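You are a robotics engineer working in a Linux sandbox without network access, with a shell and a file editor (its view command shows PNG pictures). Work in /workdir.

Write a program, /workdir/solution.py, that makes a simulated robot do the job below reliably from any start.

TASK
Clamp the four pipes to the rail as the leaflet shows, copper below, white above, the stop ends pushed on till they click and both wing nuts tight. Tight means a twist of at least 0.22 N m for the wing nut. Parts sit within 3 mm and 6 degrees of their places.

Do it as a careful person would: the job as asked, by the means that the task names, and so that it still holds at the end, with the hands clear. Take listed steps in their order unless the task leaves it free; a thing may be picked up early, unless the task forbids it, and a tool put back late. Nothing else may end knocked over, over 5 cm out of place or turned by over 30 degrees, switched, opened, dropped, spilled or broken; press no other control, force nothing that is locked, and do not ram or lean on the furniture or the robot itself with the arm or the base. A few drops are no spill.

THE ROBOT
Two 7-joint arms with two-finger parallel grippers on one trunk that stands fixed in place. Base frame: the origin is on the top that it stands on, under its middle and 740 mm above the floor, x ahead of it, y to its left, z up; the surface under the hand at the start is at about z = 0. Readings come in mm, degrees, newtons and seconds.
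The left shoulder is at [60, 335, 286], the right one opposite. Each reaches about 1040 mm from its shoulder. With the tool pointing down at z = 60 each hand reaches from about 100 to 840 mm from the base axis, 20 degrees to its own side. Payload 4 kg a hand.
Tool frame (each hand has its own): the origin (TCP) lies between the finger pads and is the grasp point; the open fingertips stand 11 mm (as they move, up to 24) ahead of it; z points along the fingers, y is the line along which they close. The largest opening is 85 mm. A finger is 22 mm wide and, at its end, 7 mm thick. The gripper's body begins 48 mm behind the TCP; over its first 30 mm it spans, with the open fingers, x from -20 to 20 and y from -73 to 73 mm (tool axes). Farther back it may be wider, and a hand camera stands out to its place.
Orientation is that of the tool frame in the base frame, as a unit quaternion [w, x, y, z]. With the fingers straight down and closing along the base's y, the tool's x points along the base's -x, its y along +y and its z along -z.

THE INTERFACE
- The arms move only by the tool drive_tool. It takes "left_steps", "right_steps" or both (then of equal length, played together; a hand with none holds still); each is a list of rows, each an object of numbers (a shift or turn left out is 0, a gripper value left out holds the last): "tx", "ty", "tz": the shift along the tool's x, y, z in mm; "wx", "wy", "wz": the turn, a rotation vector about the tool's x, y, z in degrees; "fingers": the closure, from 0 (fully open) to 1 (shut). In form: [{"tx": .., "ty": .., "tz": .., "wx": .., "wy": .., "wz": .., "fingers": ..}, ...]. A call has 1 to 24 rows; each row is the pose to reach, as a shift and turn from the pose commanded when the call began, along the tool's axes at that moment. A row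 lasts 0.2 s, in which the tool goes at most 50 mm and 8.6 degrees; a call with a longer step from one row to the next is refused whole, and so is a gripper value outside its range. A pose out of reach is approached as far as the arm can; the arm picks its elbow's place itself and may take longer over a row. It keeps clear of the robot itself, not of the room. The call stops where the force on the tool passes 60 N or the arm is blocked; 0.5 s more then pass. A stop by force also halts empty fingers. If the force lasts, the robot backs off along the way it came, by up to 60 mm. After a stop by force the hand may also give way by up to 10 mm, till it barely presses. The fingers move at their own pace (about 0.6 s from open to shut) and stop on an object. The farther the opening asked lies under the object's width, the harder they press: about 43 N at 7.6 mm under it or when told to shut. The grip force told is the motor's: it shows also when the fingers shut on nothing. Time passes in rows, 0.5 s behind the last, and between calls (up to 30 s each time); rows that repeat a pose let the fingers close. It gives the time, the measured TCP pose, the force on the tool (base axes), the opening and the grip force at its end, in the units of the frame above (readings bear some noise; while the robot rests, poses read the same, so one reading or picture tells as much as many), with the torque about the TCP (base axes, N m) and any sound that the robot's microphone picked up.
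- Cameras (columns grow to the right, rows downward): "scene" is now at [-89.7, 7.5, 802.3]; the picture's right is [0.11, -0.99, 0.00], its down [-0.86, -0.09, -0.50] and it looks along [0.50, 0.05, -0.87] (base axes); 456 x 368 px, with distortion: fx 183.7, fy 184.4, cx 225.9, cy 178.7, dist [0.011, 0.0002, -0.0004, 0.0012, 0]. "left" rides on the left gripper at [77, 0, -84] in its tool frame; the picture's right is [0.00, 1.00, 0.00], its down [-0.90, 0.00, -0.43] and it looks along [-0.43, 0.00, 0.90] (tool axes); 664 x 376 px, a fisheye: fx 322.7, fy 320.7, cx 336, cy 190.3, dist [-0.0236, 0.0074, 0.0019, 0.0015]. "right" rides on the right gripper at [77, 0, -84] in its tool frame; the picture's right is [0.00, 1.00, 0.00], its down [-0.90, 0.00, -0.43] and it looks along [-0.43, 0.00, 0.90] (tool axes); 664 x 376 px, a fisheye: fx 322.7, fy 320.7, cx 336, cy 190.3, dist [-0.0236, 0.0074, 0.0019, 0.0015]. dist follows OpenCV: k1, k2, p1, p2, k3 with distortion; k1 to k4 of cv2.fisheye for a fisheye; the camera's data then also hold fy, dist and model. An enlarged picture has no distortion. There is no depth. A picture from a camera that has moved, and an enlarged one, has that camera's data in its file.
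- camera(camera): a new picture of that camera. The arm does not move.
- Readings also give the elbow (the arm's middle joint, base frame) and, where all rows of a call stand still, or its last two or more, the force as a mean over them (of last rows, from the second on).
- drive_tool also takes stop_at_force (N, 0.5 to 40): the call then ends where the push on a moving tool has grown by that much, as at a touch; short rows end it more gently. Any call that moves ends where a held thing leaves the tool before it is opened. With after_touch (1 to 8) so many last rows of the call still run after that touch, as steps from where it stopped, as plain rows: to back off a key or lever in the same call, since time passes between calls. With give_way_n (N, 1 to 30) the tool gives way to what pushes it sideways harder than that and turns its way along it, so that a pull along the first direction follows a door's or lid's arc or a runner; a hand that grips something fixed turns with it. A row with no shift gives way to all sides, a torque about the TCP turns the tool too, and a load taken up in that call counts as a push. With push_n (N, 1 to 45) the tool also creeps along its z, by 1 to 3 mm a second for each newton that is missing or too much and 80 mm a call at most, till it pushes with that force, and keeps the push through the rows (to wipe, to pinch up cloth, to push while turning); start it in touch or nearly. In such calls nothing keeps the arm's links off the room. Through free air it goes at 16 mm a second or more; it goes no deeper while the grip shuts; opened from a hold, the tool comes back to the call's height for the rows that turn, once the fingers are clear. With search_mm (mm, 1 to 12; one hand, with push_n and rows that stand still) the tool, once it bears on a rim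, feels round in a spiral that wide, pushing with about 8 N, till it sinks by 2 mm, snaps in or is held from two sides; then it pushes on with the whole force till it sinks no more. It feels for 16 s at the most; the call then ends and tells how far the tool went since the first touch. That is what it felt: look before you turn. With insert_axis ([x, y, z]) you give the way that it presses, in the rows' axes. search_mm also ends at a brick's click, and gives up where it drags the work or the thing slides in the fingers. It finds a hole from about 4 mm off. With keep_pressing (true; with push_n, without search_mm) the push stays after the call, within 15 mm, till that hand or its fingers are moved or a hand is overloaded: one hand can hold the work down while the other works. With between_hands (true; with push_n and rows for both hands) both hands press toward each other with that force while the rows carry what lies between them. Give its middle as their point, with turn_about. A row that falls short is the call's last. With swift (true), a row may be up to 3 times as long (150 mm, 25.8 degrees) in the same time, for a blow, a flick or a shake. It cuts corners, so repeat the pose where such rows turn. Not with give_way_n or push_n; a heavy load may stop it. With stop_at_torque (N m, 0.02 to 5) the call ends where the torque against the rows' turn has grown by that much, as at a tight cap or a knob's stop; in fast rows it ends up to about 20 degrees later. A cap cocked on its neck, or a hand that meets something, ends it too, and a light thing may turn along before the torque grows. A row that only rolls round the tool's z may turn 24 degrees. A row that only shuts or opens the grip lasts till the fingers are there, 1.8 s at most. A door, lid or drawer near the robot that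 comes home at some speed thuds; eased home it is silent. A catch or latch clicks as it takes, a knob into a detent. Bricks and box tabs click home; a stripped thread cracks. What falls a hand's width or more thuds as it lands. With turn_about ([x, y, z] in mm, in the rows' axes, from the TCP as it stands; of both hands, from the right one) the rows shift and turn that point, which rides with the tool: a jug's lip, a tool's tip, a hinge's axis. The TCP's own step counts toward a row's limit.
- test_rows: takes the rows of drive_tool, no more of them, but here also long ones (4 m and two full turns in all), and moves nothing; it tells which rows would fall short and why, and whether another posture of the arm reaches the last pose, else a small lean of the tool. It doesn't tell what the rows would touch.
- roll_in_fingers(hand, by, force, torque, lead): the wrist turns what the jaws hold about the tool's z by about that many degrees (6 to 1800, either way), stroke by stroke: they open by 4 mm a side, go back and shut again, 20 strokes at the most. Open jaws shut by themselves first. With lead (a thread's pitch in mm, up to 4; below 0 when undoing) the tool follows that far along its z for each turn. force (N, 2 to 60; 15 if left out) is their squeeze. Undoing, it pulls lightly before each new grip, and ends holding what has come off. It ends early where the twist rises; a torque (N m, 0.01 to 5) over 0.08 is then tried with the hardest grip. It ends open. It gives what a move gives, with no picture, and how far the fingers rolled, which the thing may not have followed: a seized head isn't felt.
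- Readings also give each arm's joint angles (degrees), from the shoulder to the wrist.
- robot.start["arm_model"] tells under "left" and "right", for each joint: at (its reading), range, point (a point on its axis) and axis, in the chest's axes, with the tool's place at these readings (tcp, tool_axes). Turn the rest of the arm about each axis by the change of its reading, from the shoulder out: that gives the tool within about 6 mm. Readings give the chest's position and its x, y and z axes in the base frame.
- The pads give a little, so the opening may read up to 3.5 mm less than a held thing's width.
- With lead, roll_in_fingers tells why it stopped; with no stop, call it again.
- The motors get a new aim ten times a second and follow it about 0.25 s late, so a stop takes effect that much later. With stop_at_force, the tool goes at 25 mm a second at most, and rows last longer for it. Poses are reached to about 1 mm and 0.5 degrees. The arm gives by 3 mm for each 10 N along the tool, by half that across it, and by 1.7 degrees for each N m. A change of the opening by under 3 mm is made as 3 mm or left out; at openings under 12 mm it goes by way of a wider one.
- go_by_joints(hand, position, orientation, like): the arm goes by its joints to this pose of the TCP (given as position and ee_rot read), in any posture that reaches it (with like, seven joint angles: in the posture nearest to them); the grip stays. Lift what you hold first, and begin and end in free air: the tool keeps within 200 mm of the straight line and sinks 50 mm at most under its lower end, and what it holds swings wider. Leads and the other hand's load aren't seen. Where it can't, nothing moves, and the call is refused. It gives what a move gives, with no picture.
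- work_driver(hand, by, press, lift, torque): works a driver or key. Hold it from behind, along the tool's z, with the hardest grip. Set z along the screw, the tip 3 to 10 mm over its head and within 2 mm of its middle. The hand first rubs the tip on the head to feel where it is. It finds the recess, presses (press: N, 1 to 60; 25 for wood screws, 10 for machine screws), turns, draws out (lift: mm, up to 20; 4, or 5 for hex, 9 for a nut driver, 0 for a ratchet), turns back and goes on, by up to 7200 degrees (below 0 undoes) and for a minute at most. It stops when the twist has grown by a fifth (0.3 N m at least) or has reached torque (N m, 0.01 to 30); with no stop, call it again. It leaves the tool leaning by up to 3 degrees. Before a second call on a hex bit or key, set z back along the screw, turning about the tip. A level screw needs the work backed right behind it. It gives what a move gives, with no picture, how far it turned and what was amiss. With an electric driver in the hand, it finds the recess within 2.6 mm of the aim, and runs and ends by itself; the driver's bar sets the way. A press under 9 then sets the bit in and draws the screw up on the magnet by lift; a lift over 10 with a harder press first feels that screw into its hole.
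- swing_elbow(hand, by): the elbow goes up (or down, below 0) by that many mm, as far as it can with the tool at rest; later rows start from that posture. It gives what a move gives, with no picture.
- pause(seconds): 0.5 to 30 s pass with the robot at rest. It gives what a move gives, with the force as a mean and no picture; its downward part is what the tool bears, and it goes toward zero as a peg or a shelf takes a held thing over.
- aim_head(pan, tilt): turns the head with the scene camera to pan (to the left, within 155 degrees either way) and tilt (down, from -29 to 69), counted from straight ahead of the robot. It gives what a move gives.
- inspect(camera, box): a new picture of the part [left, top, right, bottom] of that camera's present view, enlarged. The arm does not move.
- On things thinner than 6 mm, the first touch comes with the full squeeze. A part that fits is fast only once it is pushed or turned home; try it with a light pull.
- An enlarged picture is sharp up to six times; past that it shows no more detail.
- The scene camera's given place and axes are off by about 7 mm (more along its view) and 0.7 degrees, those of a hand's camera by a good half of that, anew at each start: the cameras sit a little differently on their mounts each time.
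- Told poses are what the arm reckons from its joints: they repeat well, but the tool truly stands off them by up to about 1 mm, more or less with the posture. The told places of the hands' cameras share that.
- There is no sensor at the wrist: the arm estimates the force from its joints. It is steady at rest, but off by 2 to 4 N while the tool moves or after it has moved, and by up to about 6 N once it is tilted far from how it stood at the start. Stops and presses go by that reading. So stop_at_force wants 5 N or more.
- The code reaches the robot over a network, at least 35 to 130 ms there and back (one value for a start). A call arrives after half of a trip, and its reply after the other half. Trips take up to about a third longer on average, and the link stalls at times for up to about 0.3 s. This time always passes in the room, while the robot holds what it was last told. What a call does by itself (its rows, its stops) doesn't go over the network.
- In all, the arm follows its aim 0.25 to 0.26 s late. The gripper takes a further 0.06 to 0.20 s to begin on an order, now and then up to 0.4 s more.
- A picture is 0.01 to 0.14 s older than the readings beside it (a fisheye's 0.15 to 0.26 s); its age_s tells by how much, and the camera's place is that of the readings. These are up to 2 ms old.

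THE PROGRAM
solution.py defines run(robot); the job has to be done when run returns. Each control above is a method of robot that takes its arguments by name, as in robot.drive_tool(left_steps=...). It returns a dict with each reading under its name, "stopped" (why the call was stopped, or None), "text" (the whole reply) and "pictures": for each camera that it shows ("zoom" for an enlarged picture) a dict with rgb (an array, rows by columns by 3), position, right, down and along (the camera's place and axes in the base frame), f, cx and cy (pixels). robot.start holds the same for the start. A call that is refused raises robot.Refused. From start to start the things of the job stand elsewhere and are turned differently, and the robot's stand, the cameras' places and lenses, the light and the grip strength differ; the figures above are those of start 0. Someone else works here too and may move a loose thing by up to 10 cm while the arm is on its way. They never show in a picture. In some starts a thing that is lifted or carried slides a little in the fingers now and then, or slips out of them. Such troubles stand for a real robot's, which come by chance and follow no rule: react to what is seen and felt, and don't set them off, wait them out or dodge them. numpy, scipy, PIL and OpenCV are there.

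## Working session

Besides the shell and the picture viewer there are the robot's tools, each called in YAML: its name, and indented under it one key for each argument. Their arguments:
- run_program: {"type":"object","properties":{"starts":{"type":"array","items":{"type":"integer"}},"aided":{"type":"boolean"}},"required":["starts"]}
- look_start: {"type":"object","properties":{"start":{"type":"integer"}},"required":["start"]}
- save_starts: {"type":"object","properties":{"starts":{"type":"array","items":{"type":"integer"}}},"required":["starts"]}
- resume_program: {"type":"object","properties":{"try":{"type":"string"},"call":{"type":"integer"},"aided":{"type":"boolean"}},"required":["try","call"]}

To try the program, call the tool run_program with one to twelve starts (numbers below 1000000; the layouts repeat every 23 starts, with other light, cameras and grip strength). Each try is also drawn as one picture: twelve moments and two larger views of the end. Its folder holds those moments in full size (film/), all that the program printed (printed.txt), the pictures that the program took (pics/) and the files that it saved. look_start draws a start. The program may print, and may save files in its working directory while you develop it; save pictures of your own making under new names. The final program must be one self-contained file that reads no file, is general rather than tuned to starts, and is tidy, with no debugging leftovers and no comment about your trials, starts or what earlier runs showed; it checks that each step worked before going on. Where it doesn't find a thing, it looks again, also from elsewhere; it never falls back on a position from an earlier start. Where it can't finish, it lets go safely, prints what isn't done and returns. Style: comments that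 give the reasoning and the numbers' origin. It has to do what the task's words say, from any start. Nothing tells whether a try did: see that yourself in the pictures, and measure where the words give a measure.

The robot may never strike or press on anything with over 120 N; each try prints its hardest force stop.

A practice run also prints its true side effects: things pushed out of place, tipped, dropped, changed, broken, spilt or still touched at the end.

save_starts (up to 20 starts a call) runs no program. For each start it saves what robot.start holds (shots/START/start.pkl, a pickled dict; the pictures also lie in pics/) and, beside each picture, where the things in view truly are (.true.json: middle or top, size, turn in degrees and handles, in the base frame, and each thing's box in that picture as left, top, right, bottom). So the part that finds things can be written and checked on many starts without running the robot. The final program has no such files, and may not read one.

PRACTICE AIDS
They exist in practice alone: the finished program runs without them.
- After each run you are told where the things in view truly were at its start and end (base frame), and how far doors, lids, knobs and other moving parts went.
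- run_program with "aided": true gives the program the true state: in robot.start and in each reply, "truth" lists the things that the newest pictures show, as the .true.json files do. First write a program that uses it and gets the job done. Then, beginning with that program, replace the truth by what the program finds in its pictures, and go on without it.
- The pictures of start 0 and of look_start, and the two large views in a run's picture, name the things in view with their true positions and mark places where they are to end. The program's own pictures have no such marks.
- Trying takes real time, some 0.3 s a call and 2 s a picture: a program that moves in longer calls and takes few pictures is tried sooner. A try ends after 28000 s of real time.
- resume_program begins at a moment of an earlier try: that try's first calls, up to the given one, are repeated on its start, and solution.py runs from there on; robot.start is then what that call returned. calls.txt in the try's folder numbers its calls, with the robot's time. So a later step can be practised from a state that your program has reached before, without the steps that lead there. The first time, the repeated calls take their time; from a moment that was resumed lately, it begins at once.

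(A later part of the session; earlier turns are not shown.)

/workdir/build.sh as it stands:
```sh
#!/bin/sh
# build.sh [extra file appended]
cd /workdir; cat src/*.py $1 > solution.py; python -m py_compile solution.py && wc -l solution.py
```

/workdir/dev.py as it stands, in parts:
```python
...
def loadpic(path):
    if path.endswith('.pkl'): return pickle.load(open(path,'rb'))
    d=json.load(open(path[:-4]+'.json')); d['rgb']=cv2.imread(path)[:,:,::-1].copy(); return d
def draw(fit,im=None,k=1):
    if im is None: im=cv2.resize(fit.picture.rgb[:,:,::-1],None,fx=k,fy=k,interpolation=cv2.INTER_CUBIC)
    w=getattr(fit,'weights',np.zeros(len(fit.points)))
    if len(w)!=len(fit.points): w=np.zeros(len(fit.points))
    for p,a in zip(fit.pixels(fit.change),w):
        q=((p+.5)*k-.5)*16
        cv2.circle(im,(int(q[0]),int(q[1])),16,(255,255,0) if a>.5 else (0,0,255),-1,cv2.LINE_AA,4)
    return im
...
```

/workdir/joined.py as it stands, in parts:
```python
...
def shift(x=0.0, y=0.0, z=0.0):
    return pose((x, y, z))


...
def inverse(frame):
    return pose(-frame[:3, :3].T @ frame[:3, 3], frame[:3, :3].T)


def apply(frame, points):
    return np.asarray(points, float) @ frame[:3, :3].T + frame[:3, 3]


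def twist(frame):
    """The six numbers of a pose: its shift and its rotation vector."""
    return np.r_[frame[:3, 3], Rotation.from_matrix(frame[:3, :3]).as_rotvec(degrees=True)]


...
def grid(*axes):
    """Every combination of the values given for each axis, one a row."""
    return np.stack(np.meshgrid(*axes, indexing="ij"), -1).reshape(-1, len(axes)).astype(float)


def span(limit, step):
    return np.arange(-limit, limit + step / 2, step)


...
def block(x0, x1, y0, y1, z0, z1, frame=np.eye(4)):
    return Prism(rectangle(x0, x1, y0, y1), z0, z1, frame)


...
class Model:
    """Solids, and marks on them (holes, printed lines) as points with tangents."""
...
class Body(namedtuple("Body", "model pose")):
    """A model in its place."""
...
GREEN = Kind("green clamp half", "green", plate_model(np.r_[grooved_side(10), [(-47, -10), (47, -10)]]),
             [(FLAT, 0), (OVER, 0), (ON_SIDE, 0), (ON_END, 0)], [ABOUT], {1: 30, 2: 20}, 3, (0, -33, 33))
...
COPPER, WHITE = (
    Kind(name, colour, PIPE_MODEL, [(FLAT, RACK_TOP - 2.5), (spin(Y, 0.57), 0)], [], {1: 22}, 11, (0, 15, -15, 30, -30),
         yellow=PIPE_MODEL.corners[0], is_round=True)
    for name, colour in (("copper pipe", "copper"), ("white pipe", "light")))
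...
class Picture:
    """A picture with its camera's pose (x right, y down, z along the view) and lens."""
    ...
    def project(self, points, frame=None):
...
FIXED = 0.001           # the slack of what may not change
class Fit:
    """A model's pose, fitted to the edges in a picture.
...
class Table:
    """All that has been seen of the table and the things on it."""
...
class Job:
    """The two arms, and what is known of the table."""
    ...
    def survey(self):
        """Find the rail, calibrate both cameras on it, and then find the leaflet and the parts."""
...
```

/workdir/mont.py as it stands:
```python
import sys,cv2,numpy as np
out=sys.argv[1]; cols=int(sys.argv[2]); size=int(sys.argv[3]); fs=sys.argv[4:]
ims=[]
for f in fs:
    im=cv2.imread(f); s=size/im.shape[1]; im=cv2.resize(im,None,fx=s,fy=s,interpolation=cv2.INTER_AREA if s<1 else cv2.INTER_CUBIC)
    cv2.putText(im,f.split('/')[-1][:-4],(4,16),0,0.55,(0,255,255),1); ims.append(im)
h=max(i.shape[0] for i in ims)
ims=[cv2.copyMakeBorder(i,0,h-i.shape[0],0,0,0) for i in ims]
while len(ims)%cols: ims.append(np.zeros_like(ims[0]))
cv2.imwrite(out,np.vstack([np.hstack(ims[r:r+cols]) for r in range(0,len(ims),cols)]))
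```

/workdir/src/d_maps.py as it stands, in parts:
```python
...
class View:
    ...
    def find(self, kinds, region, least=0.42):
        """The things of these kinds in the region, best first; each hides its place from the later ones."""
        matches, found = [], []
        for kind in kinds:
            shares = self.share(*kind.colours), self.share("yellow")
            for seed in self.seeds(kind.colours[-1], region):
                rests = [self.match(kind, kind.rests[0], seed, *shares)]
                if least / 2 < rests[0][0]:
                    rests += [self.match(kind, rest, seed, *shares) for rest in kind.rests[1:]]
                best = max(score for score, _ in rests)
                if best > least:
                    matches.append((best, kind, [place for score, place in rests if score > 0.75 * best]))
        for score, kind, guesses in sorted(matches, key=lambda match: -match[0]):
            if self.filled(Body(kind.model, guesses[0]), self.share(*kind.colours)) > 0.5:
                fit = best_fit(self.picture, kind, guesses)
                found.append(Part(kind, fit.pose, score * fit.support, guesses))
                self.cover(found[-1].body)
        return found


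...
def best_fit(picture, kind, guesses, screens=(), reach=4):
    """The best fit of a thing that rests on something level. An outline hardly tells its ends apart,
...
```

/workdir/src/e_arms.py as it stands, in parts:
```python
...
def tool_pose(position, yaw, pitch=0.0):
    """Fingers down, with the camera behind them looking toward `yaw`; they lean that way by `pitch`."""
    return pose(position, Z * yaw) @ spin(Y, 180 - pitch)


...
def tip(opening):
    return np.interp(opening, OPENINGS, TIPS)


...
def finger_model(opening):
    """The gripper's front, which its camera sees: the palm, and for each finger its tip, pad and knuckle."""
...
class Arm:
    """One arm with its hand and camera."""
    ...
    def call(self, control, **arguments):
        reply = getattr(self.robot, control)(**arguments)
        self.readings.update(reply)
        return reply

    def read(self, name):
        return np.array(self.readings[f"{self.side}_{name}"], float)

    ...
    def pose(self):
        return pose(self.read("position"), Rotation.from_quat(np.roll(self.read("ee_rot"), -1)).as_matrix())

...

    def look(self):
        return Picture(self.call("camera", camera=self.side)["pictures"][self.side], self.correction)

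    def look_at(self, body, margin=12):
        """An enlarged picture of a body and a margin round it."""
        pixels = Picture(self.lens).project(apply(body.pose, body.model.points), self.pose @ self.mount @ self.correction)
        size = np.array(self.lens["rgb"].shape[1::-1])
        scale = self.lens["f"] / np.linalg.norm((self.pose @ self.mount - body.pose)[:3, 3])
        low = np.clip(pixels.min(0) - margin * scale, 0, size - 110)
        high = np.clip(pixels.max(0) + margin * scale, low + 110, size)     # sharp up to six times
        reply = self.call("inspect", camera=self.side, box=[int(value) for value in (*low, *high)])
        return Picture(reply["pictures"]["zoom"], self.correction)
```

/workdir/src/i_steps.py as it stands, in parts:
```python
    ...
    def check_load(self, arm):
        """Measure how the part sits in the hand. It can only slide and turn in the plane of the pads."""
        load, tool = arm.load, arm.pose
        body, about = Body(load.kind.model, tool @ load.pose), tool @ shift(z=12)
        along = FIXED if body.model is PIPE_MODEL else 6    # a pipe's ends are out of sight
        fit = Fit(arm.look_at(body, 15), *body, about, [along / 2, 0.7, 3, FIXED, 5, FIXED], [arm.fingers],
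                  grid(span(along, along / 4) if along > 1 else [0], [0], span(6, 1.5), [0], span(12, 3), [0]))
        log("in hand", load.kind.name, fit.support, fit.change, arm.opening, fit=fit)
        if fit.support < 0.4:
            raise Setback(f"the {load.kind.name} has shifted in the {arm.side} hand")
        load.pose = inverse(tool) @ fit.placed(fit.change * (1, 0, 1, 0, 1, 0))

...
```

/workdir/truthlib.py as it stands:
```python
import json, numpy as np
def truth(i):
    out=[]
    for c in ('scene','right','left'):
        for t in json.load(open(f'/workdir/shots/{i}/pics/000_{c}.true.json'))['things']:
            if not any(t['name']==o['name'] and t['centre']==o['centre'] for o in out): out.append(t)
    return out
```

```bash
cd /workdir && python - <<'E'
p='/workdir/src/d_maps.py'; s=open(p).read()
s=s.replace("""                fit = best_fit(self.picture, kind, guesses)
""","""                # From afar, heights are hard to tell, so the likeliest one stands if it fits at all.
                fit = best_fit(self.picture, kind, [guess for guess in guesses if abs(guess - guesses[0])[2, 3] < 0.5])
                if fit.support < 0.55:
                    fit = best_fit(self.picture, kind, guesses)
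""")
open(p,'w').write(s)
E
python ev.py runs/019_start[0-5]; ./build.sh x_log.py
```

```text
20s 0 6 [] 
35s 1 14 ['white pipe'] copper e4.2 t0.66; white  e4.3 t0.64; MISS white pipe [790.0, -331.0, 25.0]; wing n e2.9 t0.69 REST; extra cover [ 832. -291.] t0.54; extra wing n [ 787. -348.] t0.39; extra cover [ 739. -421.] t0.37; extra wing n [ 220. -439.] t0.29
38s 2 14 ['white pipe'] green  e3.3 t0.83; green  e3.6 t0.96; cover e3.5 t0.95; green  e2.4 t0.65 REST; cover e3.9 t0.92; MISS white pipe [743.0, -368.0, 25.0]; MISS white pipe [793.0, -401.0, 25.0]; wing n e4.0 t0.60 REST; stop e e3.7 t0.84; extra cover [ 780. -324.] t0.56; extra cover [ 742. -493.] t0.47; extra cover [ 692. -460.] t0.36; extra cover [ 788. -439.] t0.47; extra stop e [ 727. -409.] t0.34
41s 3 16 ['black clamp'] MISS black midd [-141.0, 0.0, 22.0]; wing n e2.1 t0.58 REST; extra wing n [-180.   32.] t0.37; extra wing n [-153.  -32.] t0.49
32s 4 11 [] green  e3.3 t0.64; green  e3.0 t0.81; wing n e12.6 t0.54 REST; stop e e5.4 t0.77; extra wing n [ 720. -377.] t0.24; extra cover [ 796. -280.] t0.49; extra wing n [-219.  189.] t0.24
31s 5 14 ['white pipe'] MISS white pipe [837.0, -321.0, 25.0]; extra cover [ 803. -428.] t0.48; extra wing n [ 211. -379.] t0.23
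1731 solution.py
```

run_program:
  starts: [0]

```text
start 0: the program ran to its end; ended at 183 s after 101 calls; force stops 0; side effects: none; picture: runs/022_start0/film.png
truly, at the start (base frame, mm): green clamp half middle [205.0, 333.0, 10.0], turned 32.0 degrees; black middle clamp middle [217.0, -49.0, 22.0], turned 135.0 degrees; green clamp half middle [130.0, 1.0, 10.0], turned 160.0 degrees; clamp cover plate middle [318.0, 222.0, 16.0], turned 112.0 degrees; green clamp half middle [233.0, 76.0, 10.0], turned 139.0 degrees; black middle clamp middle [279.0, -191.0, 22.0], turned 153.0 degrees; green clamp half middle [107.0, 99.0, 10.0], turned 121.0 degrees; clamp cover plate middle [293.0, 285.0, 16.0], turned 112.0 degrees; copper pipe length middle [592.0, -220.0, 25.0], turned 161.0 degrees; copper pipe length middle [649.0, -239.0, 25.0], turned 161.0 degrees; white pipe length middle [706.0, -259.0, 25.0], turned 161.0 degrees; white pipe length middle [762.0, -278.0, 25.0], turned 161.0 degrees; wing nut middle [456.0, 177.0, 9.0], turned 128.0 degrees; wing nut middle [532.0, -48.0, 9.0], turned 58.0 degrees; pipe stop end middle [437.0, 79.0, 14.0], turned -179.0 degrees; pipe stop end middle [542.0, 88.0, 14.0], turned 120.0 degrees
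truly, at the end (base frame, mm): green clamp half middle [357.0, -17.0, 32.0], turned 135.0 degrees; black middle clamp middle [217.0, -49.0, 22.0], turned 135.0 degrees; green clamp half middle [130.0, 1.0, 10.0], turned 160.0 degrees; clamp cover plate middle [318.0, 222.0, 16.0], turned 112.0 degrees; green clamp half middle [478.0, -137.0, 32.0], turned 136.0 degrees; black middle clamp middle [279.0, -191.0, 22.0], turned 153.0 degrees; green clamp half middle [107.0, 99.0, 10.0], turned 121.0 degrees; clamp cover plate middle [293.0, 285.0, 16.0], turned 112.0 degrees; copper pipe length middle [592.0, -220.0, 25.0], turned 161.0 degrees; copper pipe length middle [649.0, -239.0, 25.0], turned 161.0 degrees; white pipe length middle [706.0, -259.0, 25.0], turned 161.0 degrees; white pipe length middle [762.0, -278.0, 25.0], turned 161.0 degrees; wing nut middle [456.0, 177.0, 9.0], turned 128.0 degrees; wing nut middle [532.0, -48.0, 9.0], turned 58.0 degrees; pipe stop end middle [437.0, 79.0, 14.0], turned -179.0 degrees; pipe stop end middle [542.0, 88.0, 14.0], turned 120.0 degrees
  134.95]
[53 86s]   copper pipe [ 649. -239.   25.] 0.93
[53 86s]   copper pipe [ 592. -219.   25.] 0.93
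[53 86s]   white pipe [ 706. -258.   25.] 0.92
[53 86s]   black clamp [ 279. -191.   22.] 0.87
[53 86s]   stop end [ 326. -115.   14.] 0.8
[53 86s]   stop end [ 379. -195.   14.] 0.82
[53 86s]   wing nut [532. -48.   9.] 0.81
[53 86s]   wing nut [456. 177.   9.] 0.8
[53 86s]   stop end [542.  88.  14.] 0.81
[53 86s]   stop end [437.  79.  14.] 0.76
[53 86s]   green clamp half [232.  76.  10.] 0.82
[53 86s]   cover [317. 222.  16.] 0.84
[53 86s]   cover [292. 285.  16.] 0.92
[53 86s]   black clamp [216. -48.  22.] 0.66
[53 86s]   green clamp half [130.   2.  10.] 0.74
[53 86s]   white pipe [ 763. -279.   25.] 0.67
[53 86s]   green clamp half [107.  99.  10.] 1.0
[53 86s]   green clamp half [205. 333.  10.] 0.82
SAVED 0 call 53 cpu 25
[57 110s] examine green clamp half 0.94 [-0.62 -0.59 -0.   -0.    0.    0.62]
[57 110s] pick right green clamp half 2.75 [253.71 101.54  30.93] [-130.58    0.  ] 50 True
[61 118s]   short -0.03 [1.  0.8 1.1]
[66 123s] in hand green clamp half 0.78 [-1.47 -0.7   1.04  0.   -0.44 -0.  ] 30
[68 127s]   entry [0. 0.] -0.12 [ 1.  -0.7  0.2]
[69 132s]   seat -1.03 [ 1.5 -1.1  3.9]
[74 137s] review green clamp half 0.83 [ 0.09 -0.12 -0.37  0.09] 0.78 [-0.35 -0.57 -0.9   0.38  0.34  0.67]
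SAVED 1 call 74 cpu 29
[77 142s] examine green clamp half 0.99 [ 2.37  0.57  0.    0.    0.   -0.38]
[77 142s] pick right green clamp half 2.75 [220.78 306.23  30.93] [-238.23    0.  ] 50 True
[82 154s]   short 0.08 [ 2.   0.2 -0.5]
[87 161s] in hand green clamp half 0.79 [ 1.74 -1.49  1.14 -0.   -0.46  0.  ] 30
[89 165s]   entry [0. 0.] 0.52 [ 0.2 -0.6  0.3]
[90 170s]   seat -0.7 [ 0.9 -0.6  0. ]
[95 175s] review green clamp half 0.83 [-0.23  0.23 -0.31  0.09] 0.74 [ 0.13 -0.59  0.09  0.12  0.65  0.26]
SAVED 2 call 95 cpu 32
[98 179s] examine copper pipe 0.82 [ -4.99  -1.34 -12.59   0.     0.57  -0.1 ]
[101 182s] examine copper pipe 0.82 [ -4.73  -1.25 -12.59   0.     0.57  -0.07]
Traceback (most recent call last):
  File "solution.py", line 1728, in run
    try: job.fit(kind,goal)
         ~~~~~~~^^^^^^^^^^^
  File "solution.py", line 1650, in fit
    plan = self.fetch(kind, goal, [pusher] if kind is STOP_END else self.arms)
  File "solution.py", line 1384, in fetch
    raise Setback(f"no {kind.name} is in sight and within reach")
<run_path>.Setback: no copper pipe is in sight and within reach
SETBACK no copper pipe is in sight and within reach
```

```bash
cd /workdir && ls runs/022_start0 && python mont.py o.png 3 520 runs/022_start0/fit_0057.jpg runs/022_start0/fit_0066.jpg runs/022_start0/fit_0087.jpg runs/022_start0/fit_0095.jpg runs/022_start0/fit_0098.jpg runs/022_start0/fit_0101.jpg; head -3 runs/022_start0/printed.txt
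```

```text
calls.txt
film
film.png
fit_0057.jpg
fit_0066.jpg
fit_0074.jpg
fit_0077.jpg
fit_0087.jpg
fit_0095.jpg
fit_0098.jpg
fit_0101.jpg
pics
printed.txt
solution.py
state_00.pkl
state_01.pkl
state_02.pkl
[53 86s] cal [-0.13  2.86  0.71  0.19  0.14  0.12] [417.07 -78.01  -0.25   0.     0.   134.98]
[53 86s] cal [-1.23 -3.65  8.05  0.27 -0.57 -0.04] [416.57 -76.97  -0.05   0.     0.   134.95]
[53 86s]   copper pipe [ 649. -239.   25.] 0.93
```

View /workdir/o.png

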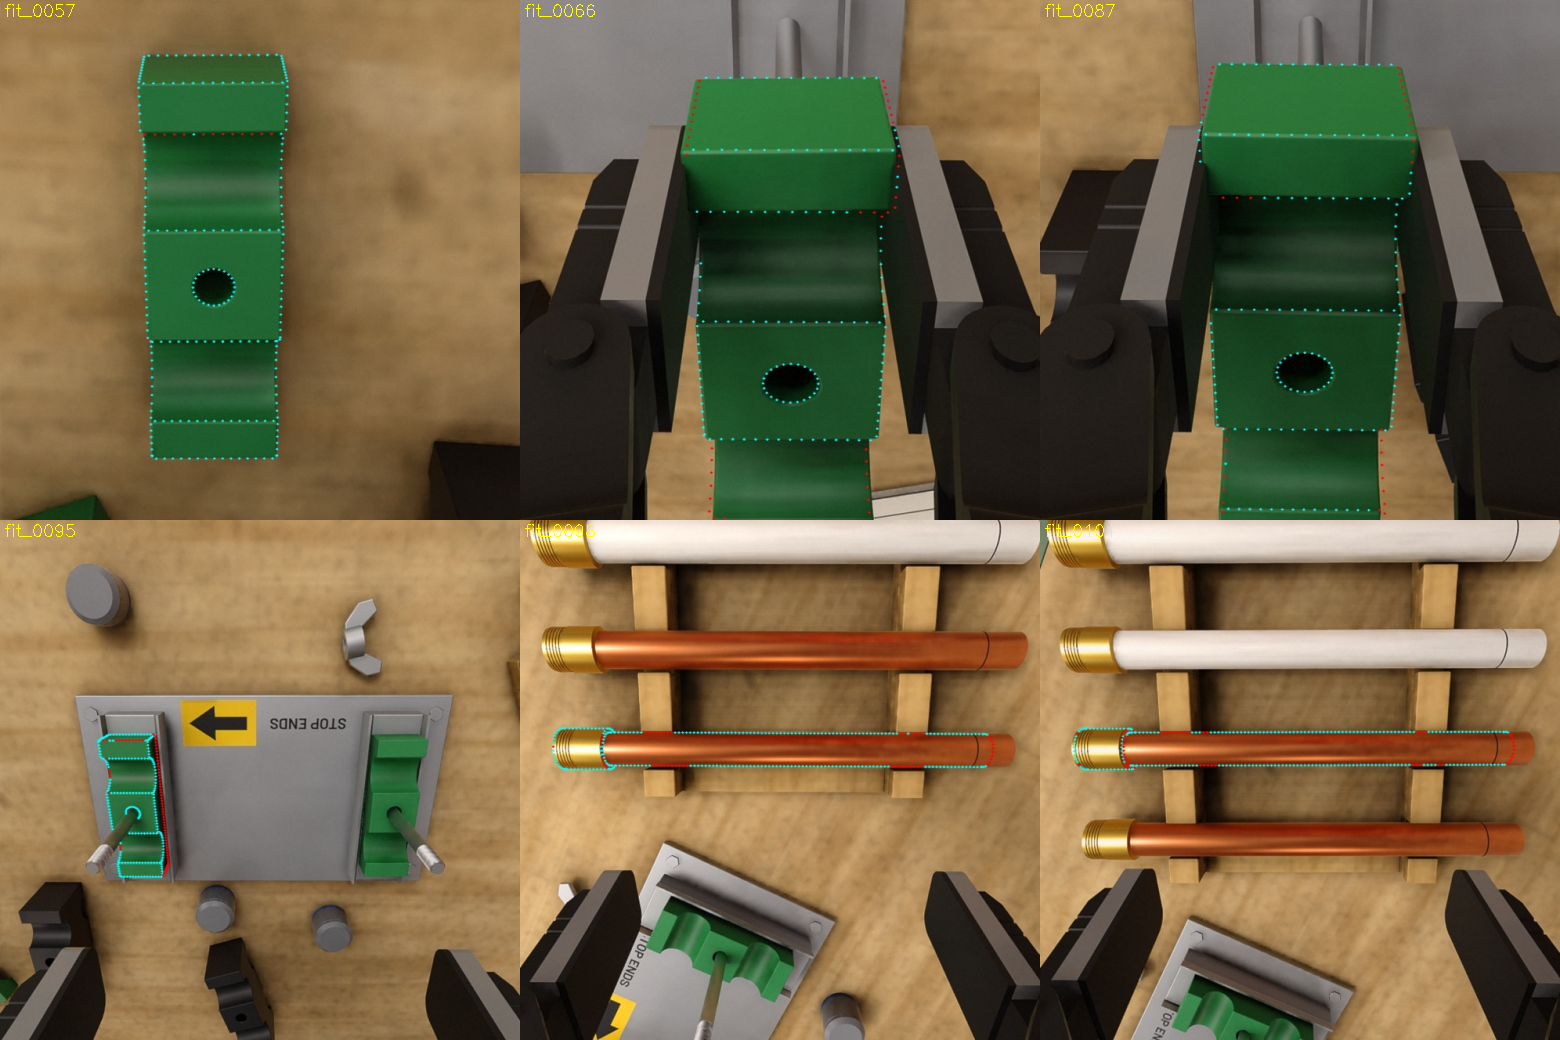

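```bash
cd /workdir && cat > t2.py <<'E'
from ev import *
d=pickle.load(open('runs/022_start0/state_02.pkl','rb'))
corr,rail,mount=d['arms'][1][:3]
print(twist(mount), twist(d['arms'][0][2]))
P=Picture(loadpic('runs/022_start0/pics/098_zoom.png'),corr)
pipe=[x for x in d['loose'] if x[0].startswith('copper') and x[1][0,3]<600][0]
for g in [pipe[1]]+pipe[3]:
    f=best_fit(P,COPPER,[g],[],5); print(f.pose[:3,3],f.support,f.merit,len(f.points))
f=Fit(P,COPPER.model,pipe[1],pipe[1],[5,5,5,FIXED,1,1]); print(f.change,f.support)
im=draw(f,None,2)[480:760]
tool=P.told@inverse(mount)
k=2; im2=cv2.resize(P.rgb[:,:,::-1],None,fx=k,fy=k,interpolation=cv2.INTER_CUBIC)
im2=np.clip((im2/255.)**.6*255,0,255).astype(np.uint8)
for s in (1,-1):
  for pts in ([(11,42.6,11),(11,49.1,11),(11,49.1,-26.5),(11,42.6,-26.5)],[(11,42.6,11),(-11,42.6,11),(-11,42.6,-26.5),(11,42.6,-26.5)]):
    q=P.project(apply(tool,np.array(pts)*(1,s,1))); cv2.polylines(im2,[(((q+.5)*k-.5)*16).astype(np.int32)],True,(0,0,255),1,cv2.LINE_AA,4)
cv2.imwrite('o.png',np.vstack([im,im2[840:]]))
for n in (66,87):
    P=Picture(loadpic(f'runs/022_start0/pics/0{n}_zoom.png'),corr); tool=P.told@inverse(mount)
    hold=inverse(tool_pose((33,0,-3),180)@shift(z=-tip(30)))
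    f=Fit(P,GREEN.model,tool@hold,tool@shift(z=12),[3,3,3,3,3,3],[Body(finger_model(30),tool)],grid(span(3,1),span(2,1),span(2,1),[0],[0],[0])); print(f.change,f.support)
E
python t2.py
```

```text
[ 77.9    1.1  -84.9  -19.95 -20.06  88.29] [ 76.9   -0.4  -84.2  -19.98 -19.98  88.35]Traceback (most recent call last):
  File "/workdir/t2.py", line 5, in <module>
    P=Picture(loadpic('runs/022_start0/pics/098_zoom.png'),corr)
              ~~~~~~~^^^^^^^^^^^^^^^^^^^^^^^^^^^^^^^^^^^^^
  File "/workdir/dev.py", line 8, in loadpic
    d=json.load(open(path[:-4]+'.json')); d['rgb']=cv2.imread(path)[:,:,::-1].copy(); return d
                ~~~~^^^^^^^^^^^^^^^^^^^
FileNotFoundError: [Errno 2] No such file or directory: 'runs/022_start0/pics/098_zoom.json'
```

View /workdir/o.png

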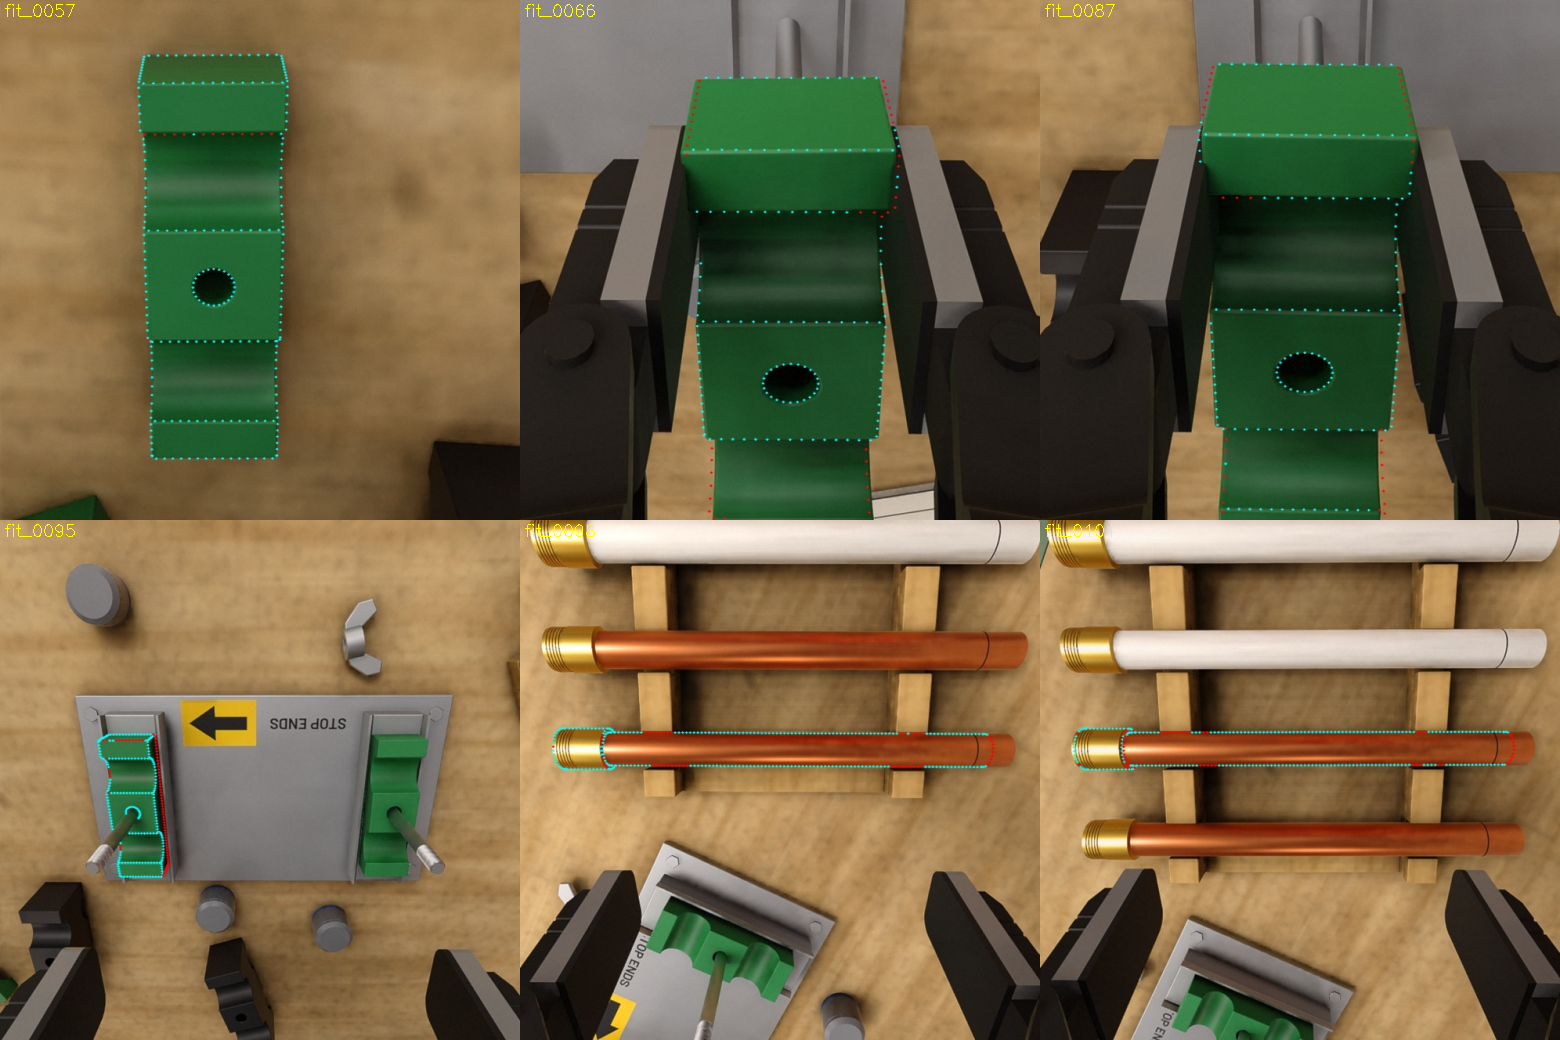

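```bash
cd /workdir && ls runs/022_start0/pics | grep zoom.png | tr '\n' ' '; cat > t4.py <<'E'
from ev import *
for i in (0,1):
    shots,cal=pickle.load(open(f'runs/019_start{i}/views.pkl','rb'))
    for s in shots[:9]: print(s[0][0],twist(inverse(s[2])@Picture(s[1]).told))
    st=pickle.load(open(f'shots/{i}/start.pkl','rb'))
    for k in ('left','right'): print('start',k,st[k+'_position'],st[k+'_ee_rot'],st['pictures'][k]['position'])
E
python t4.py
```

```text
032_zoom.png 035_zoom.png 039_zoom.png 043_zoom.png 054_zoom.png 057_zoom.png 061_zoom.png 064_zoom.png 070_zoom.png 080_zoom.png 090_zoom.png 094_zoom.png 106_zoom.png 115_zoom.png 118_zoom.png 122_zoom.png r [ 76.28  -0.93 -84.89 -20.03 -19.96  88.38]
r [ 75.96  -0.87 -84.88 -19.94 -19.94  88.35]
r [ 77.7   -0.83 -84.6  -19.95 -19.98  88.35]
l [ 76.65   0.07 -83.96 -20.1  -19.93  88.34]
l [ 76.39   0.18 -84.14 -20.02 -19.89  88.36]
l [ 76.85  -0.13 -83.73 -20.   -19.94  88.27]
r [ 76.22  -0.75 -85.   -20.01 -20.01  88.29]
r [ 76.83  -0.96 -84.97 -19.96 -20.06  88.35]
r [ 78.08  -0.93 -84.67 -20.03 -20.02  88.3 ]
start left [422.1, 182.6, 325.6] [0.0, 0.0, 1.0, 0.0] [345.2 182.2 409.8]
start right [350.0, -138.6, 376.3] [0.0, 0.0, 1.0, 0.0] [ 272.1 -137.5  461.2]
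l [ 76.68  -0.32 -84.18 -20.08 -19.95  88.35]
l [ 76.95  -0.22 -84.3  -20.12 -19.97  88.38]
l [ 76.76   0.14 -84.35 -19.91 -19.92  88.4 ]
r [ 77.17  -0.4  -84.47 -20.02 -19.92  88.37]
r [ 77.92  -0.27 -84.45 -20.1  -20.04  88.44]
r [ 77.19   1.01 -84.4  -20.05 -20.08  88.46]
l [ 76.52  -0.09 -84.22 -19.96 -20.02  88.43]
l [ 76.53  -0.36 -84.49 -19.99 -19.83  88.34]
l [ 76.42   0.19 -84.6  -19.9  -19.89  88.39]
start left [356.0, 121.4, 397.3] [0.0, 0.0, 1.0, 0.0] [279.2 121.3 481.6]
start right [492.6, -230.1, 297.0] [0.001, 0.0, 1.0, 0.0] [ 416.3 -229.9  381.5]
```

```bash
cd /workdir && python - <<'E'
p='/workdir/src/e_arms.py'; s=open(p).read()
s=s.replace('''    def look(self):
        return Picture(self.call("camera", camera=self.side)["pictures"][self.side], self.correction)
''','''    def develop(self, data):
        """A picture's told place differs from the hand's by up to a millimetre; what counts is the hand's."""
        turn = Picture(data).told[:3, :3] @ self.mount[:3, :3].T
        return Picture(dict(data, position=self.pose[:3, 3] + turn @ self.mount[:3, 3]), self.correction)

    def look(self):
        return self.develop(self.call("camera", camera=self.side)["pictures"][self.side])
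''')
s=s.replace('''        return Picture(reply["pictures"]["zoom"], self.correction)''','''        return self.develop(reply["pictures"]["zoom"])''')
open(p,'w').write(s)
p='/workdir/src/i_steps.py'; s=open(p).read()
s=s.replace('''        load, tool = arm.load, arm.pose
        body, about = Body(load.kind.model, tool @ load.pose), tool @ shift(z=12)
''','''        load = arm.load
        picture = arm.look_at(Body(load.kind.model, arm.pose @ load.pose), 15)
        tool = picture.told @ inverse(arm.mount)
        body, about = Body(load.kind.model, tool @ load.pose), tool @ shift(z=12)
''').replace("fit = Fit(arm.look_at(body, 15), *body,","fit = Fit(picture, *body,")
open(p,'w').write(s)
E
cat > x_survey.py <<'E'
def run(robot):
    import pickle, time
    np.set_printoptions(precision=2,suppress=True,linewidth=150)
    job=Job(robot); shots=[]
    od=Arm.develop
    def develop(arm,d):
        shots.append((arm.side,d,arm.pose,arm.mount)); return od(arm,d)
    Arm.develop=develop
    global calibrate
    oc=calibrate
    def calibrate(f,r):
        c,r=oc(f,r); print('cal',[round(float(x.support),2) for x in f],twist(c),twist(r)[[0,1,2,5]]); return c,r
    Table.note=lambda self,view:None
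    Job.search=lambda *a:None
    ocal=Job.calibrate
    def cal(self,arm):
        ocal(self,arm)
        arm.look_at(Body(Model([block(-11,11,-50,50,-28,12)]),arm.pose),6)
    Job.calibrate=cal
    try: job.survey()
    finally: pickle.dump((shots,{a.side:(a.correction,a.rail) for a in job.arms}),open('cal.pkl','wb'))
E
./build.sh x_survey.py
```

```text
1707 solution.py
```

run_program:
  starts: [0,1,2,4,5]

```text
start 0: the program ran to its end; ended at 87 s after 55 calls; force stops 0; side effects: none; picture: runs/023_start0/film.png
truly, at the start (base frame, mm): green clamp half middle [205.0, 333.0, 10.0], turned 32.0 degrees; black middle clamp middle [217.0, -49.0, 22.0], turned 135.0 degrees; green clamp half middle [130.0, 1.0, 10.0], turned 160.0 degrees; clamp cover plate middle [318.0, 222.0, 16.0], turned 112.0 degrees; green clamp half middle [233.0, 76.0, 10.0], turned 139.0 degrees; black middle clamp middle [279.0, -191.0, 22.0], turned 153.0 degrees; green clamp half middle [107.0, 99.0, 10.0], turned 121.0 degrees; clamp cover plate middle [293.0, 285.0, 16.0], turned 112.0 degrees; copper pipe length middle [592.0, -220.0, 25.0], turned 161.0 degrees; copper pipe length middle [649.0, -239.0, 25.0], turned 161.0 degrees; white pipe length middle [706.0, -259.0, 25.0], turned 161.0 degrees; white pipe length middle [762.0, -278.0, 25.0], turned 161.0 degrees; wing nut middle [456.0, 177.0, 9.0], turned 128.0 degrees; wing nut middle [532.0, -48.0, 9.0], turned 58.0 degrees; pipe stop end middle [437.0, 79.0, 14.0], turned -179.0 degrees; pipe stop end middle [542.0, 88.0, 14.0], turned 120.0 degrees
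truly, at the end (base frame, mm): green clamp half middle [205.0, 333.0, 10.0], turned 32.0 degrees; black middle clamp middle [217.0, -49.0, 22.0], turned 135.0 degrees; green clamp half middle [130.0, 1.0, 10.0], turned 160.0 degrees; clamp cover plate middle [318.0, 222.0, 16.0], turned 112.0 degrees; green clamp half middle [233.0, 76.0, 10.0], turned 139.0 degrees; black middle clamp middle [279.0, -191.0, 22.0], turned 153.0 degrees; green clamp half middle [107.0, 99.0, 10.0], turned 121.0 degrees; clamp cover plate middle [293.0, 285.0, 16.0], turned 112.0 degrees; copper pipe length middle [592.0, -220.0, 25.0], turned 161.0 degrees; copper pipe length middle [649.0, -239.0, 25.0], turned 161.0 degrees; white pipe length middle [706.0, -259.0, 25.0], turned 161.0 degrees; white pipe length middle [762.0, -278.0, 25.0], turned 161.0 degrees; wing nut middle [456.0, 177.0, 9.0], turned 128.0 degrees; wing nut middle [532.0, -48.0, 9.0], turned 58.0 degrees; pipe stop end middle [437.0, 79.0, 14.0], turned -179.0 degrees; pipe stop end middle [542.0, 88.0, 14.0], turned 120.0 degrees
cal [0.77, 0.77, 0.91, 0.81] [0.21 2.71 0.6  0.15 0.1  0.07] [416.99 -77.6   -0.16 135.01]
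cal [0.82, 0.72, 0.76, 0.79] [-2.4  -2.79  8.98  0.34 -0.61 -0.04] [417.61 -77.81  -0.18 134.98]

start 1: the program ran to its end; ended at 81 s after 55 calls; force stops 0; side effects: none; picture: runs/023_start1/film.png
truly, at the start (base frame, mm): green clamp half middle [285.0, 78.0, 10.0], turned -74.0 degrees; black middle clamp middle [211.0, -157.0, 22.0], turned 112.0 degrees; green clamp half middle [164.0, 93.0, 10.0], turned 121.0 degrees; clamp cover plate middle [296.0, 264.0, 16.0], turned 138.0 degrees; green clamp half middle [355.0, 185.0, 10.0], turned 145.0 degrees; black middle clamp middle [-34.0, 225.0, 22.0], turned -61.0 degrees; green clamp half middle [133.0, 227.0, 10.0], turned 116.0 degrees; clamp cover plate middle [245.0, 310.0, 16.0], turned 138.0 degrees; copper pipe length middle [642.0, -230.0, 25.0], turned 146.0 degrees; copper pipe length middle [691.0, -263.0, 25.0], turned 146.0 degrees; white pipe length middle [741.0, -297.0, 25.0], turned 146.0 degrees; white pipe length middle [790.0, -331.0, 25.0], turned 146.0 degrees; wing nut middle [619.0, -93.0, 9.0], turned -104.0 degrees; wing nut middle [388.0, 128.0, 9.0], turned -19.0 degrees; pipe stop end middle [495.0, -226.0, 14.0], turned -176.0 degrees; pipe stop end middle [520.0, 40.0, 14.0], turned -95.0 degrees
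truly, at the end (base frame, mm): green clamp half middle [285.0, 78.0, 10.0], turned -74.0 degrees; black middle clamp middle [211.0, -157.0, 22.0], turned 112.0 degrees; green clamp half middle [164.0, 93.0, 10.0], turned 121.0 degrees; clamp cover plate middle [296.0, 264.0, 16.0], turned 138.0 degrees; green clamp half middle [355.0, 185.0, 10.0], turned 145.0 degrees; black middle clamp middle [-34.0, 225.0, 22.0], turned -61.0 degrees; green clamp half middle [133.0, 227.0, 10.0], turned 116.0 degrees; clamp cover plate middle [245.0, 310.0, 16.0], turned 138.0 degrees; copper pipe length middle [642.0, -230.0, 25.0], turned 146.0 degrees; copper pipe length middle [691.0, -263.0, 25.0], turned 146.0 degrees; white pipe length middle [741.0, -297.0, 25.0], turned 146.0 degrees; white pipe length middle [790.0, -331.0, 25.0], turned 146.0 degrees; wing nut middle [619.0, -93.0, 9.0], turned -104.0 degrees; wing nut middle [388.0, 128.0, 9.0], turned -19.0 degrees; pipe stop end middle [495.0, -226.0, 14.0], turned -176.0 degrees; pipe stop end middle [520.0, 40.0, 14.0], turned -95.0 degrees
cal [0.84, 0.82, 0.8, 0.82] [-4.82 -1.97  4.23  0.24  0.27  0.13] [417.32 -77.91  -0.13 134.89]
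cal [0.75, 0.66, 0.79, 0.8] [-1.72 -1.94 -3.32  0.28 -0.28 -0.01] [417.04 -77.93  -0.09 135.05]

start 2: the program ran to its end; ended at 92 s after 64 calls; force stops 0; side effects: none; picture: runs/023_start2/film.png
truly, at the start (base frame, mm): green clamp half middle [162.0, -9.0, 10.0], turned 128.0 degrees; black middle clamp middle [235.0, -81.0, 22.0], turned -169.0 degrees; green clamp half middle [128.0, 52.0, 10.0], turned 127.0 degrees; clamp cover plate middle [279.0, 124.0, 16.0], turned 109.0 degrees; green clamp half middle [306.0, 24.0, 10.0], turned 159.0 degrees; black middle clamp middle [495.0, 77.0, 22.0], turned 9.0 degrees; green clamp half middle [100.0, 170.0, 10.0], turned 122.0 degrees; clamp cover plate middle [257.0, 188.0, 16.0], turned 109.0 degrees; copper pipe length middle [643.0, -301.0, 25.0], turned 147.0 degrees; copper pipe length middle [693.0, -335.0, 25.0], turned 147.0 degrees; white pipe length middle [743.0, -368.0, 25.0], turned 147.0 degrees; white pipe length middle [793.0, -401.0, 25.0], turned 147.0 degrees; wing nut middle [315.0, -201.0, 9.0], turned -51.0 degrees; wing nut middle [197.0, 236.0, 9.0], turned -93.0 degrees; pipe stop end middle [548.0, -250.0, 14.0], turned 134.0 degrees; pipe stop end middle [757.0, -155.0, 14.0], turned 8.0 degrees
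truly, at the end (base frame, mm): green clamp half middle [162.0, -9.0, 10.0], turned 128.0 degrees; black middle clamp middle [235.0, -81.0, 22.0], turned -169.0 degrees; green clamp half middle [128.0, 52.0, 10.0], turned 127.0 degrees; clamp cover plate middle [279.0, 124.0, 16.0], turned 109.0 degrees; green clamp half middle [306.0, 24.0, 10.0], turned 159.0 degrees; black middle clamp middle [495.0, 77.0, 22.0], turned 9.0 degrees; green clamp half middle [100.0, 170.0, 10.0], turned 122.0 degrees; clamp cover plate middle [257.0, 188.0, 16.0], turned 109.0 degrees; copper pipe length middle [643.0, -301.0, 25.0], turned 147.0 degrees; copper pipe length middle [693.0, -335.0, 25.0], turned 147.0 degrees; white pipe length middle [743.0, -368.0, 25.0], turned 147.0 degrees; white pipe length middle [793.0, -401.0, 25.0], turned 147.0 degrees; wing nut middle [315.0, -201.0, 9.0], turned -51.0 degrees; wing nut middle [197.0, 236.0, 9.0], turned -93.0 degrees; pipe stop end middle [548.0, -250.0, 14.0], turned 134.0 degrees; pipe stop end middle [757.0, -155.0, 14.0], turned 8.0 degrees
cal [0.77, 0.75, 0.8, 0.81] [-0.65  3.29  1.61  0.12 -0.38  0.38] [ 418.3  -148.37    0.03  134.9 ]
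cal [0.69, 0.78, 0.71, 0.75] [-2.61 -2.78 -0.34  0.59  0.01 -0.59] [ 418.89 -148.33   -0.06  134.94]

start 4: the program ran to its end; ended at 81 s after 55 calls; force stops 0; side effects: none; picture: runs/023_start4/film.png
truly, at the start (base frame, mm): green clamp half middle [251.0, 354.0, 10.0], turned -68.0 degrees; black middle clamp middle [243.0, -5.0, 22.0], turned 122.0 degrees; green clamp half middle [102.0, 87.0, 10.0], turned 154.0 degrees; clamp cover plate middle [301.0, 143.0, 16.0], turned 107.0 degrees; green clamp half middle [480.0, 72.0, 10.0], turned -43.0 degrees; black middle clamp middle [129.0, -19.0, 22.0], turned -58.0 degrees; green clamp half middle [86.0, 173.0, 10.0], turned 121.0 degrees; clamp cover plate middle [281.0, 208.0, 16.0], turned 107.0 degrees; copper pipe length middle [687.0, -178.0, 25.0], turned 110.0 degrees; copper pipe length middle [707.0, -235.0, 25.0], turned 110.0 degrees; white pipe length middle [727.0, -291.0, 25.0], turned 110.0 degrees; white pipe length middle [747.0, -348.0, 25.0], turned 110.0 degrees; wing nut middle [551.0, -158.0, 9.0], turned 89.0 degrees; wing nut middle [490.0, 172.0, 9.0], turned -107.0 degrees; pipe stop end middle [585.0, 62.0, 14.0], turned 43.0 degrees; pipe stop end middle [347.0, -194.0, 14.0], turned 116.0 degrees
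truly, at the end (base frame, mm): green clamp half middle [251.0, 354.0, 10.0], turned -68.0 degrees; black middle clamp middle [243.0, -5.0, 22.0], turned 122.0 degrees; green clamp half middle [102.0, 87.0, 10.0], turned 154.0 degrees; clamp cover plate middle [301.0, 143.0, 16.0], turned 107.0 degrees; green clamp half middle [480.0, 72.0, 10.0], turned -43.0 degrees; black middle clamp middle [129.0, -19.0, 22.0], turned -58.0 degrees; green clamp half middle [86.0, 173.0, 10.0], turned 121.0 degrees; clamp cover plate middle [281.0, 208.0, 16.0], turned 107.0 degrees; copper pipe length middle [687.0, -178.0, 25.0], turned 110.0 degrees; copper pipe length middle [707.0, -235.0, 25.0], turned 110.0 degrees; white pipe length middle [727.0, -291.0, 25.0], turned 110.0 degrees; white pipe length middle [747.0, -348.0, 25.0], turned 110.0 degrees; wing nut middle [551.0, -158.0, 9.0], turned 89.0 degrees; wing nut middle [490.0, 172.0, 9.0], turned -107.0 degrees; pipe stop end middle [585.0, 62.0, 14.0], turned 43.0 degrees; pipe stop end middle [347.0, -194.0, 14.0], turned 116.0 degrees
cal [0.84, 0.79, 0.88, 0.85] [ 0.43  1.76  8.52 -0.4   0.19  0.36] [418.07 -77.94  -0.32 135.03]
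cal [0.84, 0.66, 0.79, 0.81] [ 1.04  4.1  -9.6  -0.15  0.14  0.33] [417.16 -77.52  -0.22 134.66]

start 5: the program ran to its end; ended at 89 s after 63 calls; force stops 0; side effects: none; picture: runs/023_start5/film.png
truly, at the start (base frame, mm): green clamp half middle [522.0, 95.0, 10.0], turned -42.0 degrees; black middle clamp middle [356.0, 82.0, 22.0], turned -47.0 degrees; green clamp half middle [162.0, 35.0, 10.0], turned 94.0 degrees; clamp cover plate middle [243.0, 219.0, 16.0], turned 112.0 degrees; green clamp half middle [296.0, 142.0, 10.0], turned 112.0 degrees; black middle clamp middle [372.0, 270.0, 22.0], turned -171.0 degrees; green clamp half middle [62.0, 120.0, 10.0], turned 154.0 degrees; clamp cover plate middle [218.0, 283.0, 16.0], turned 112.0 degrees; copper pipe length middle [675.0, -241.0, 25.0], turned 154.0 degrees; copper pipe length middle [729.0, -268.0, 25.0], turned 154.0 degrees; white pipe length middle [783.0, -295.0, 25.0], turned 154.0 degrees; white pipe length middle [837.0, -321.0, 25.0], turned 154.0 degrees; wing nut middle [606.0, -24.0, 9.0], turned 163.0 degrees; wing nut middle [335.0, -35.0, 9.0], turned 29.0 degrees; pipe stop end middle [491.0, -12.0, 14.0], turned 73.0 degrees; pipe stop end middle [267.0, -99.0, 14.0], turned 11.0 degrees
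truly, at the end (base frame, mm): green clamp half middle [522.0, 95.0, 10.0], turned -42.0 degrees; black middle clamp middle [356.0, 82.0, 22.0], turned -47.0 degrees; green clamp half middle [162.0, 35.0, 10.0], turned 94.0 degrees; clamp cover plate middle [243.0, 219.0, 16.0], turned 112.0 degrees; green clamp half middle [296.0, 142.0, 10.0], turned 112.0 degrees; black middle clamp middle [372.0, 270.0, 22.0], turned -171.0 degrees; green clamp half middle [62.0, 120.0, 10.0], turned 154.0 degrees; clamp cover plate middle [218.0, 283.0, 16.0], turned 112.0 degrees; copper pipe length middle [675.0, -241.0, 25.0], turned 154.0 degrees; copper pipe length middle [729.0, -268.0, 25.0], turned 154.0 degrees; white pipe length middle [783.0, -295.0, 25.0], turned 154.0 degrees; white pipe length middle [837.0, -321.0, 25.0], turned 154.0 degrees; wing nut middle [606.0, -24.0, 9.0], turned 163.0 degrees; wing nut middle [335.0, -35.0, 9.0], turned 29.0 degrees; pipe stop end middle [491.0, -12.0, 14.0], turned 73.0 degrees; pipe stop end middle [267.0, -99.0, 14.0], turned 11.0 degrees
cal [0.77, 0.74, 0.77, 0.76] [-2.53 -4.76  5.45  0.07 -0.2  -0.03] [ 452.62 -113.05   -0.06  134.98]
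cal [0.76, 0.85, 0.76, 0.78] [ 7.58  1.39 -0.33 -0.2   0.02 -0.12] [ 452.71 -113.04   -0.07  134.99]
```

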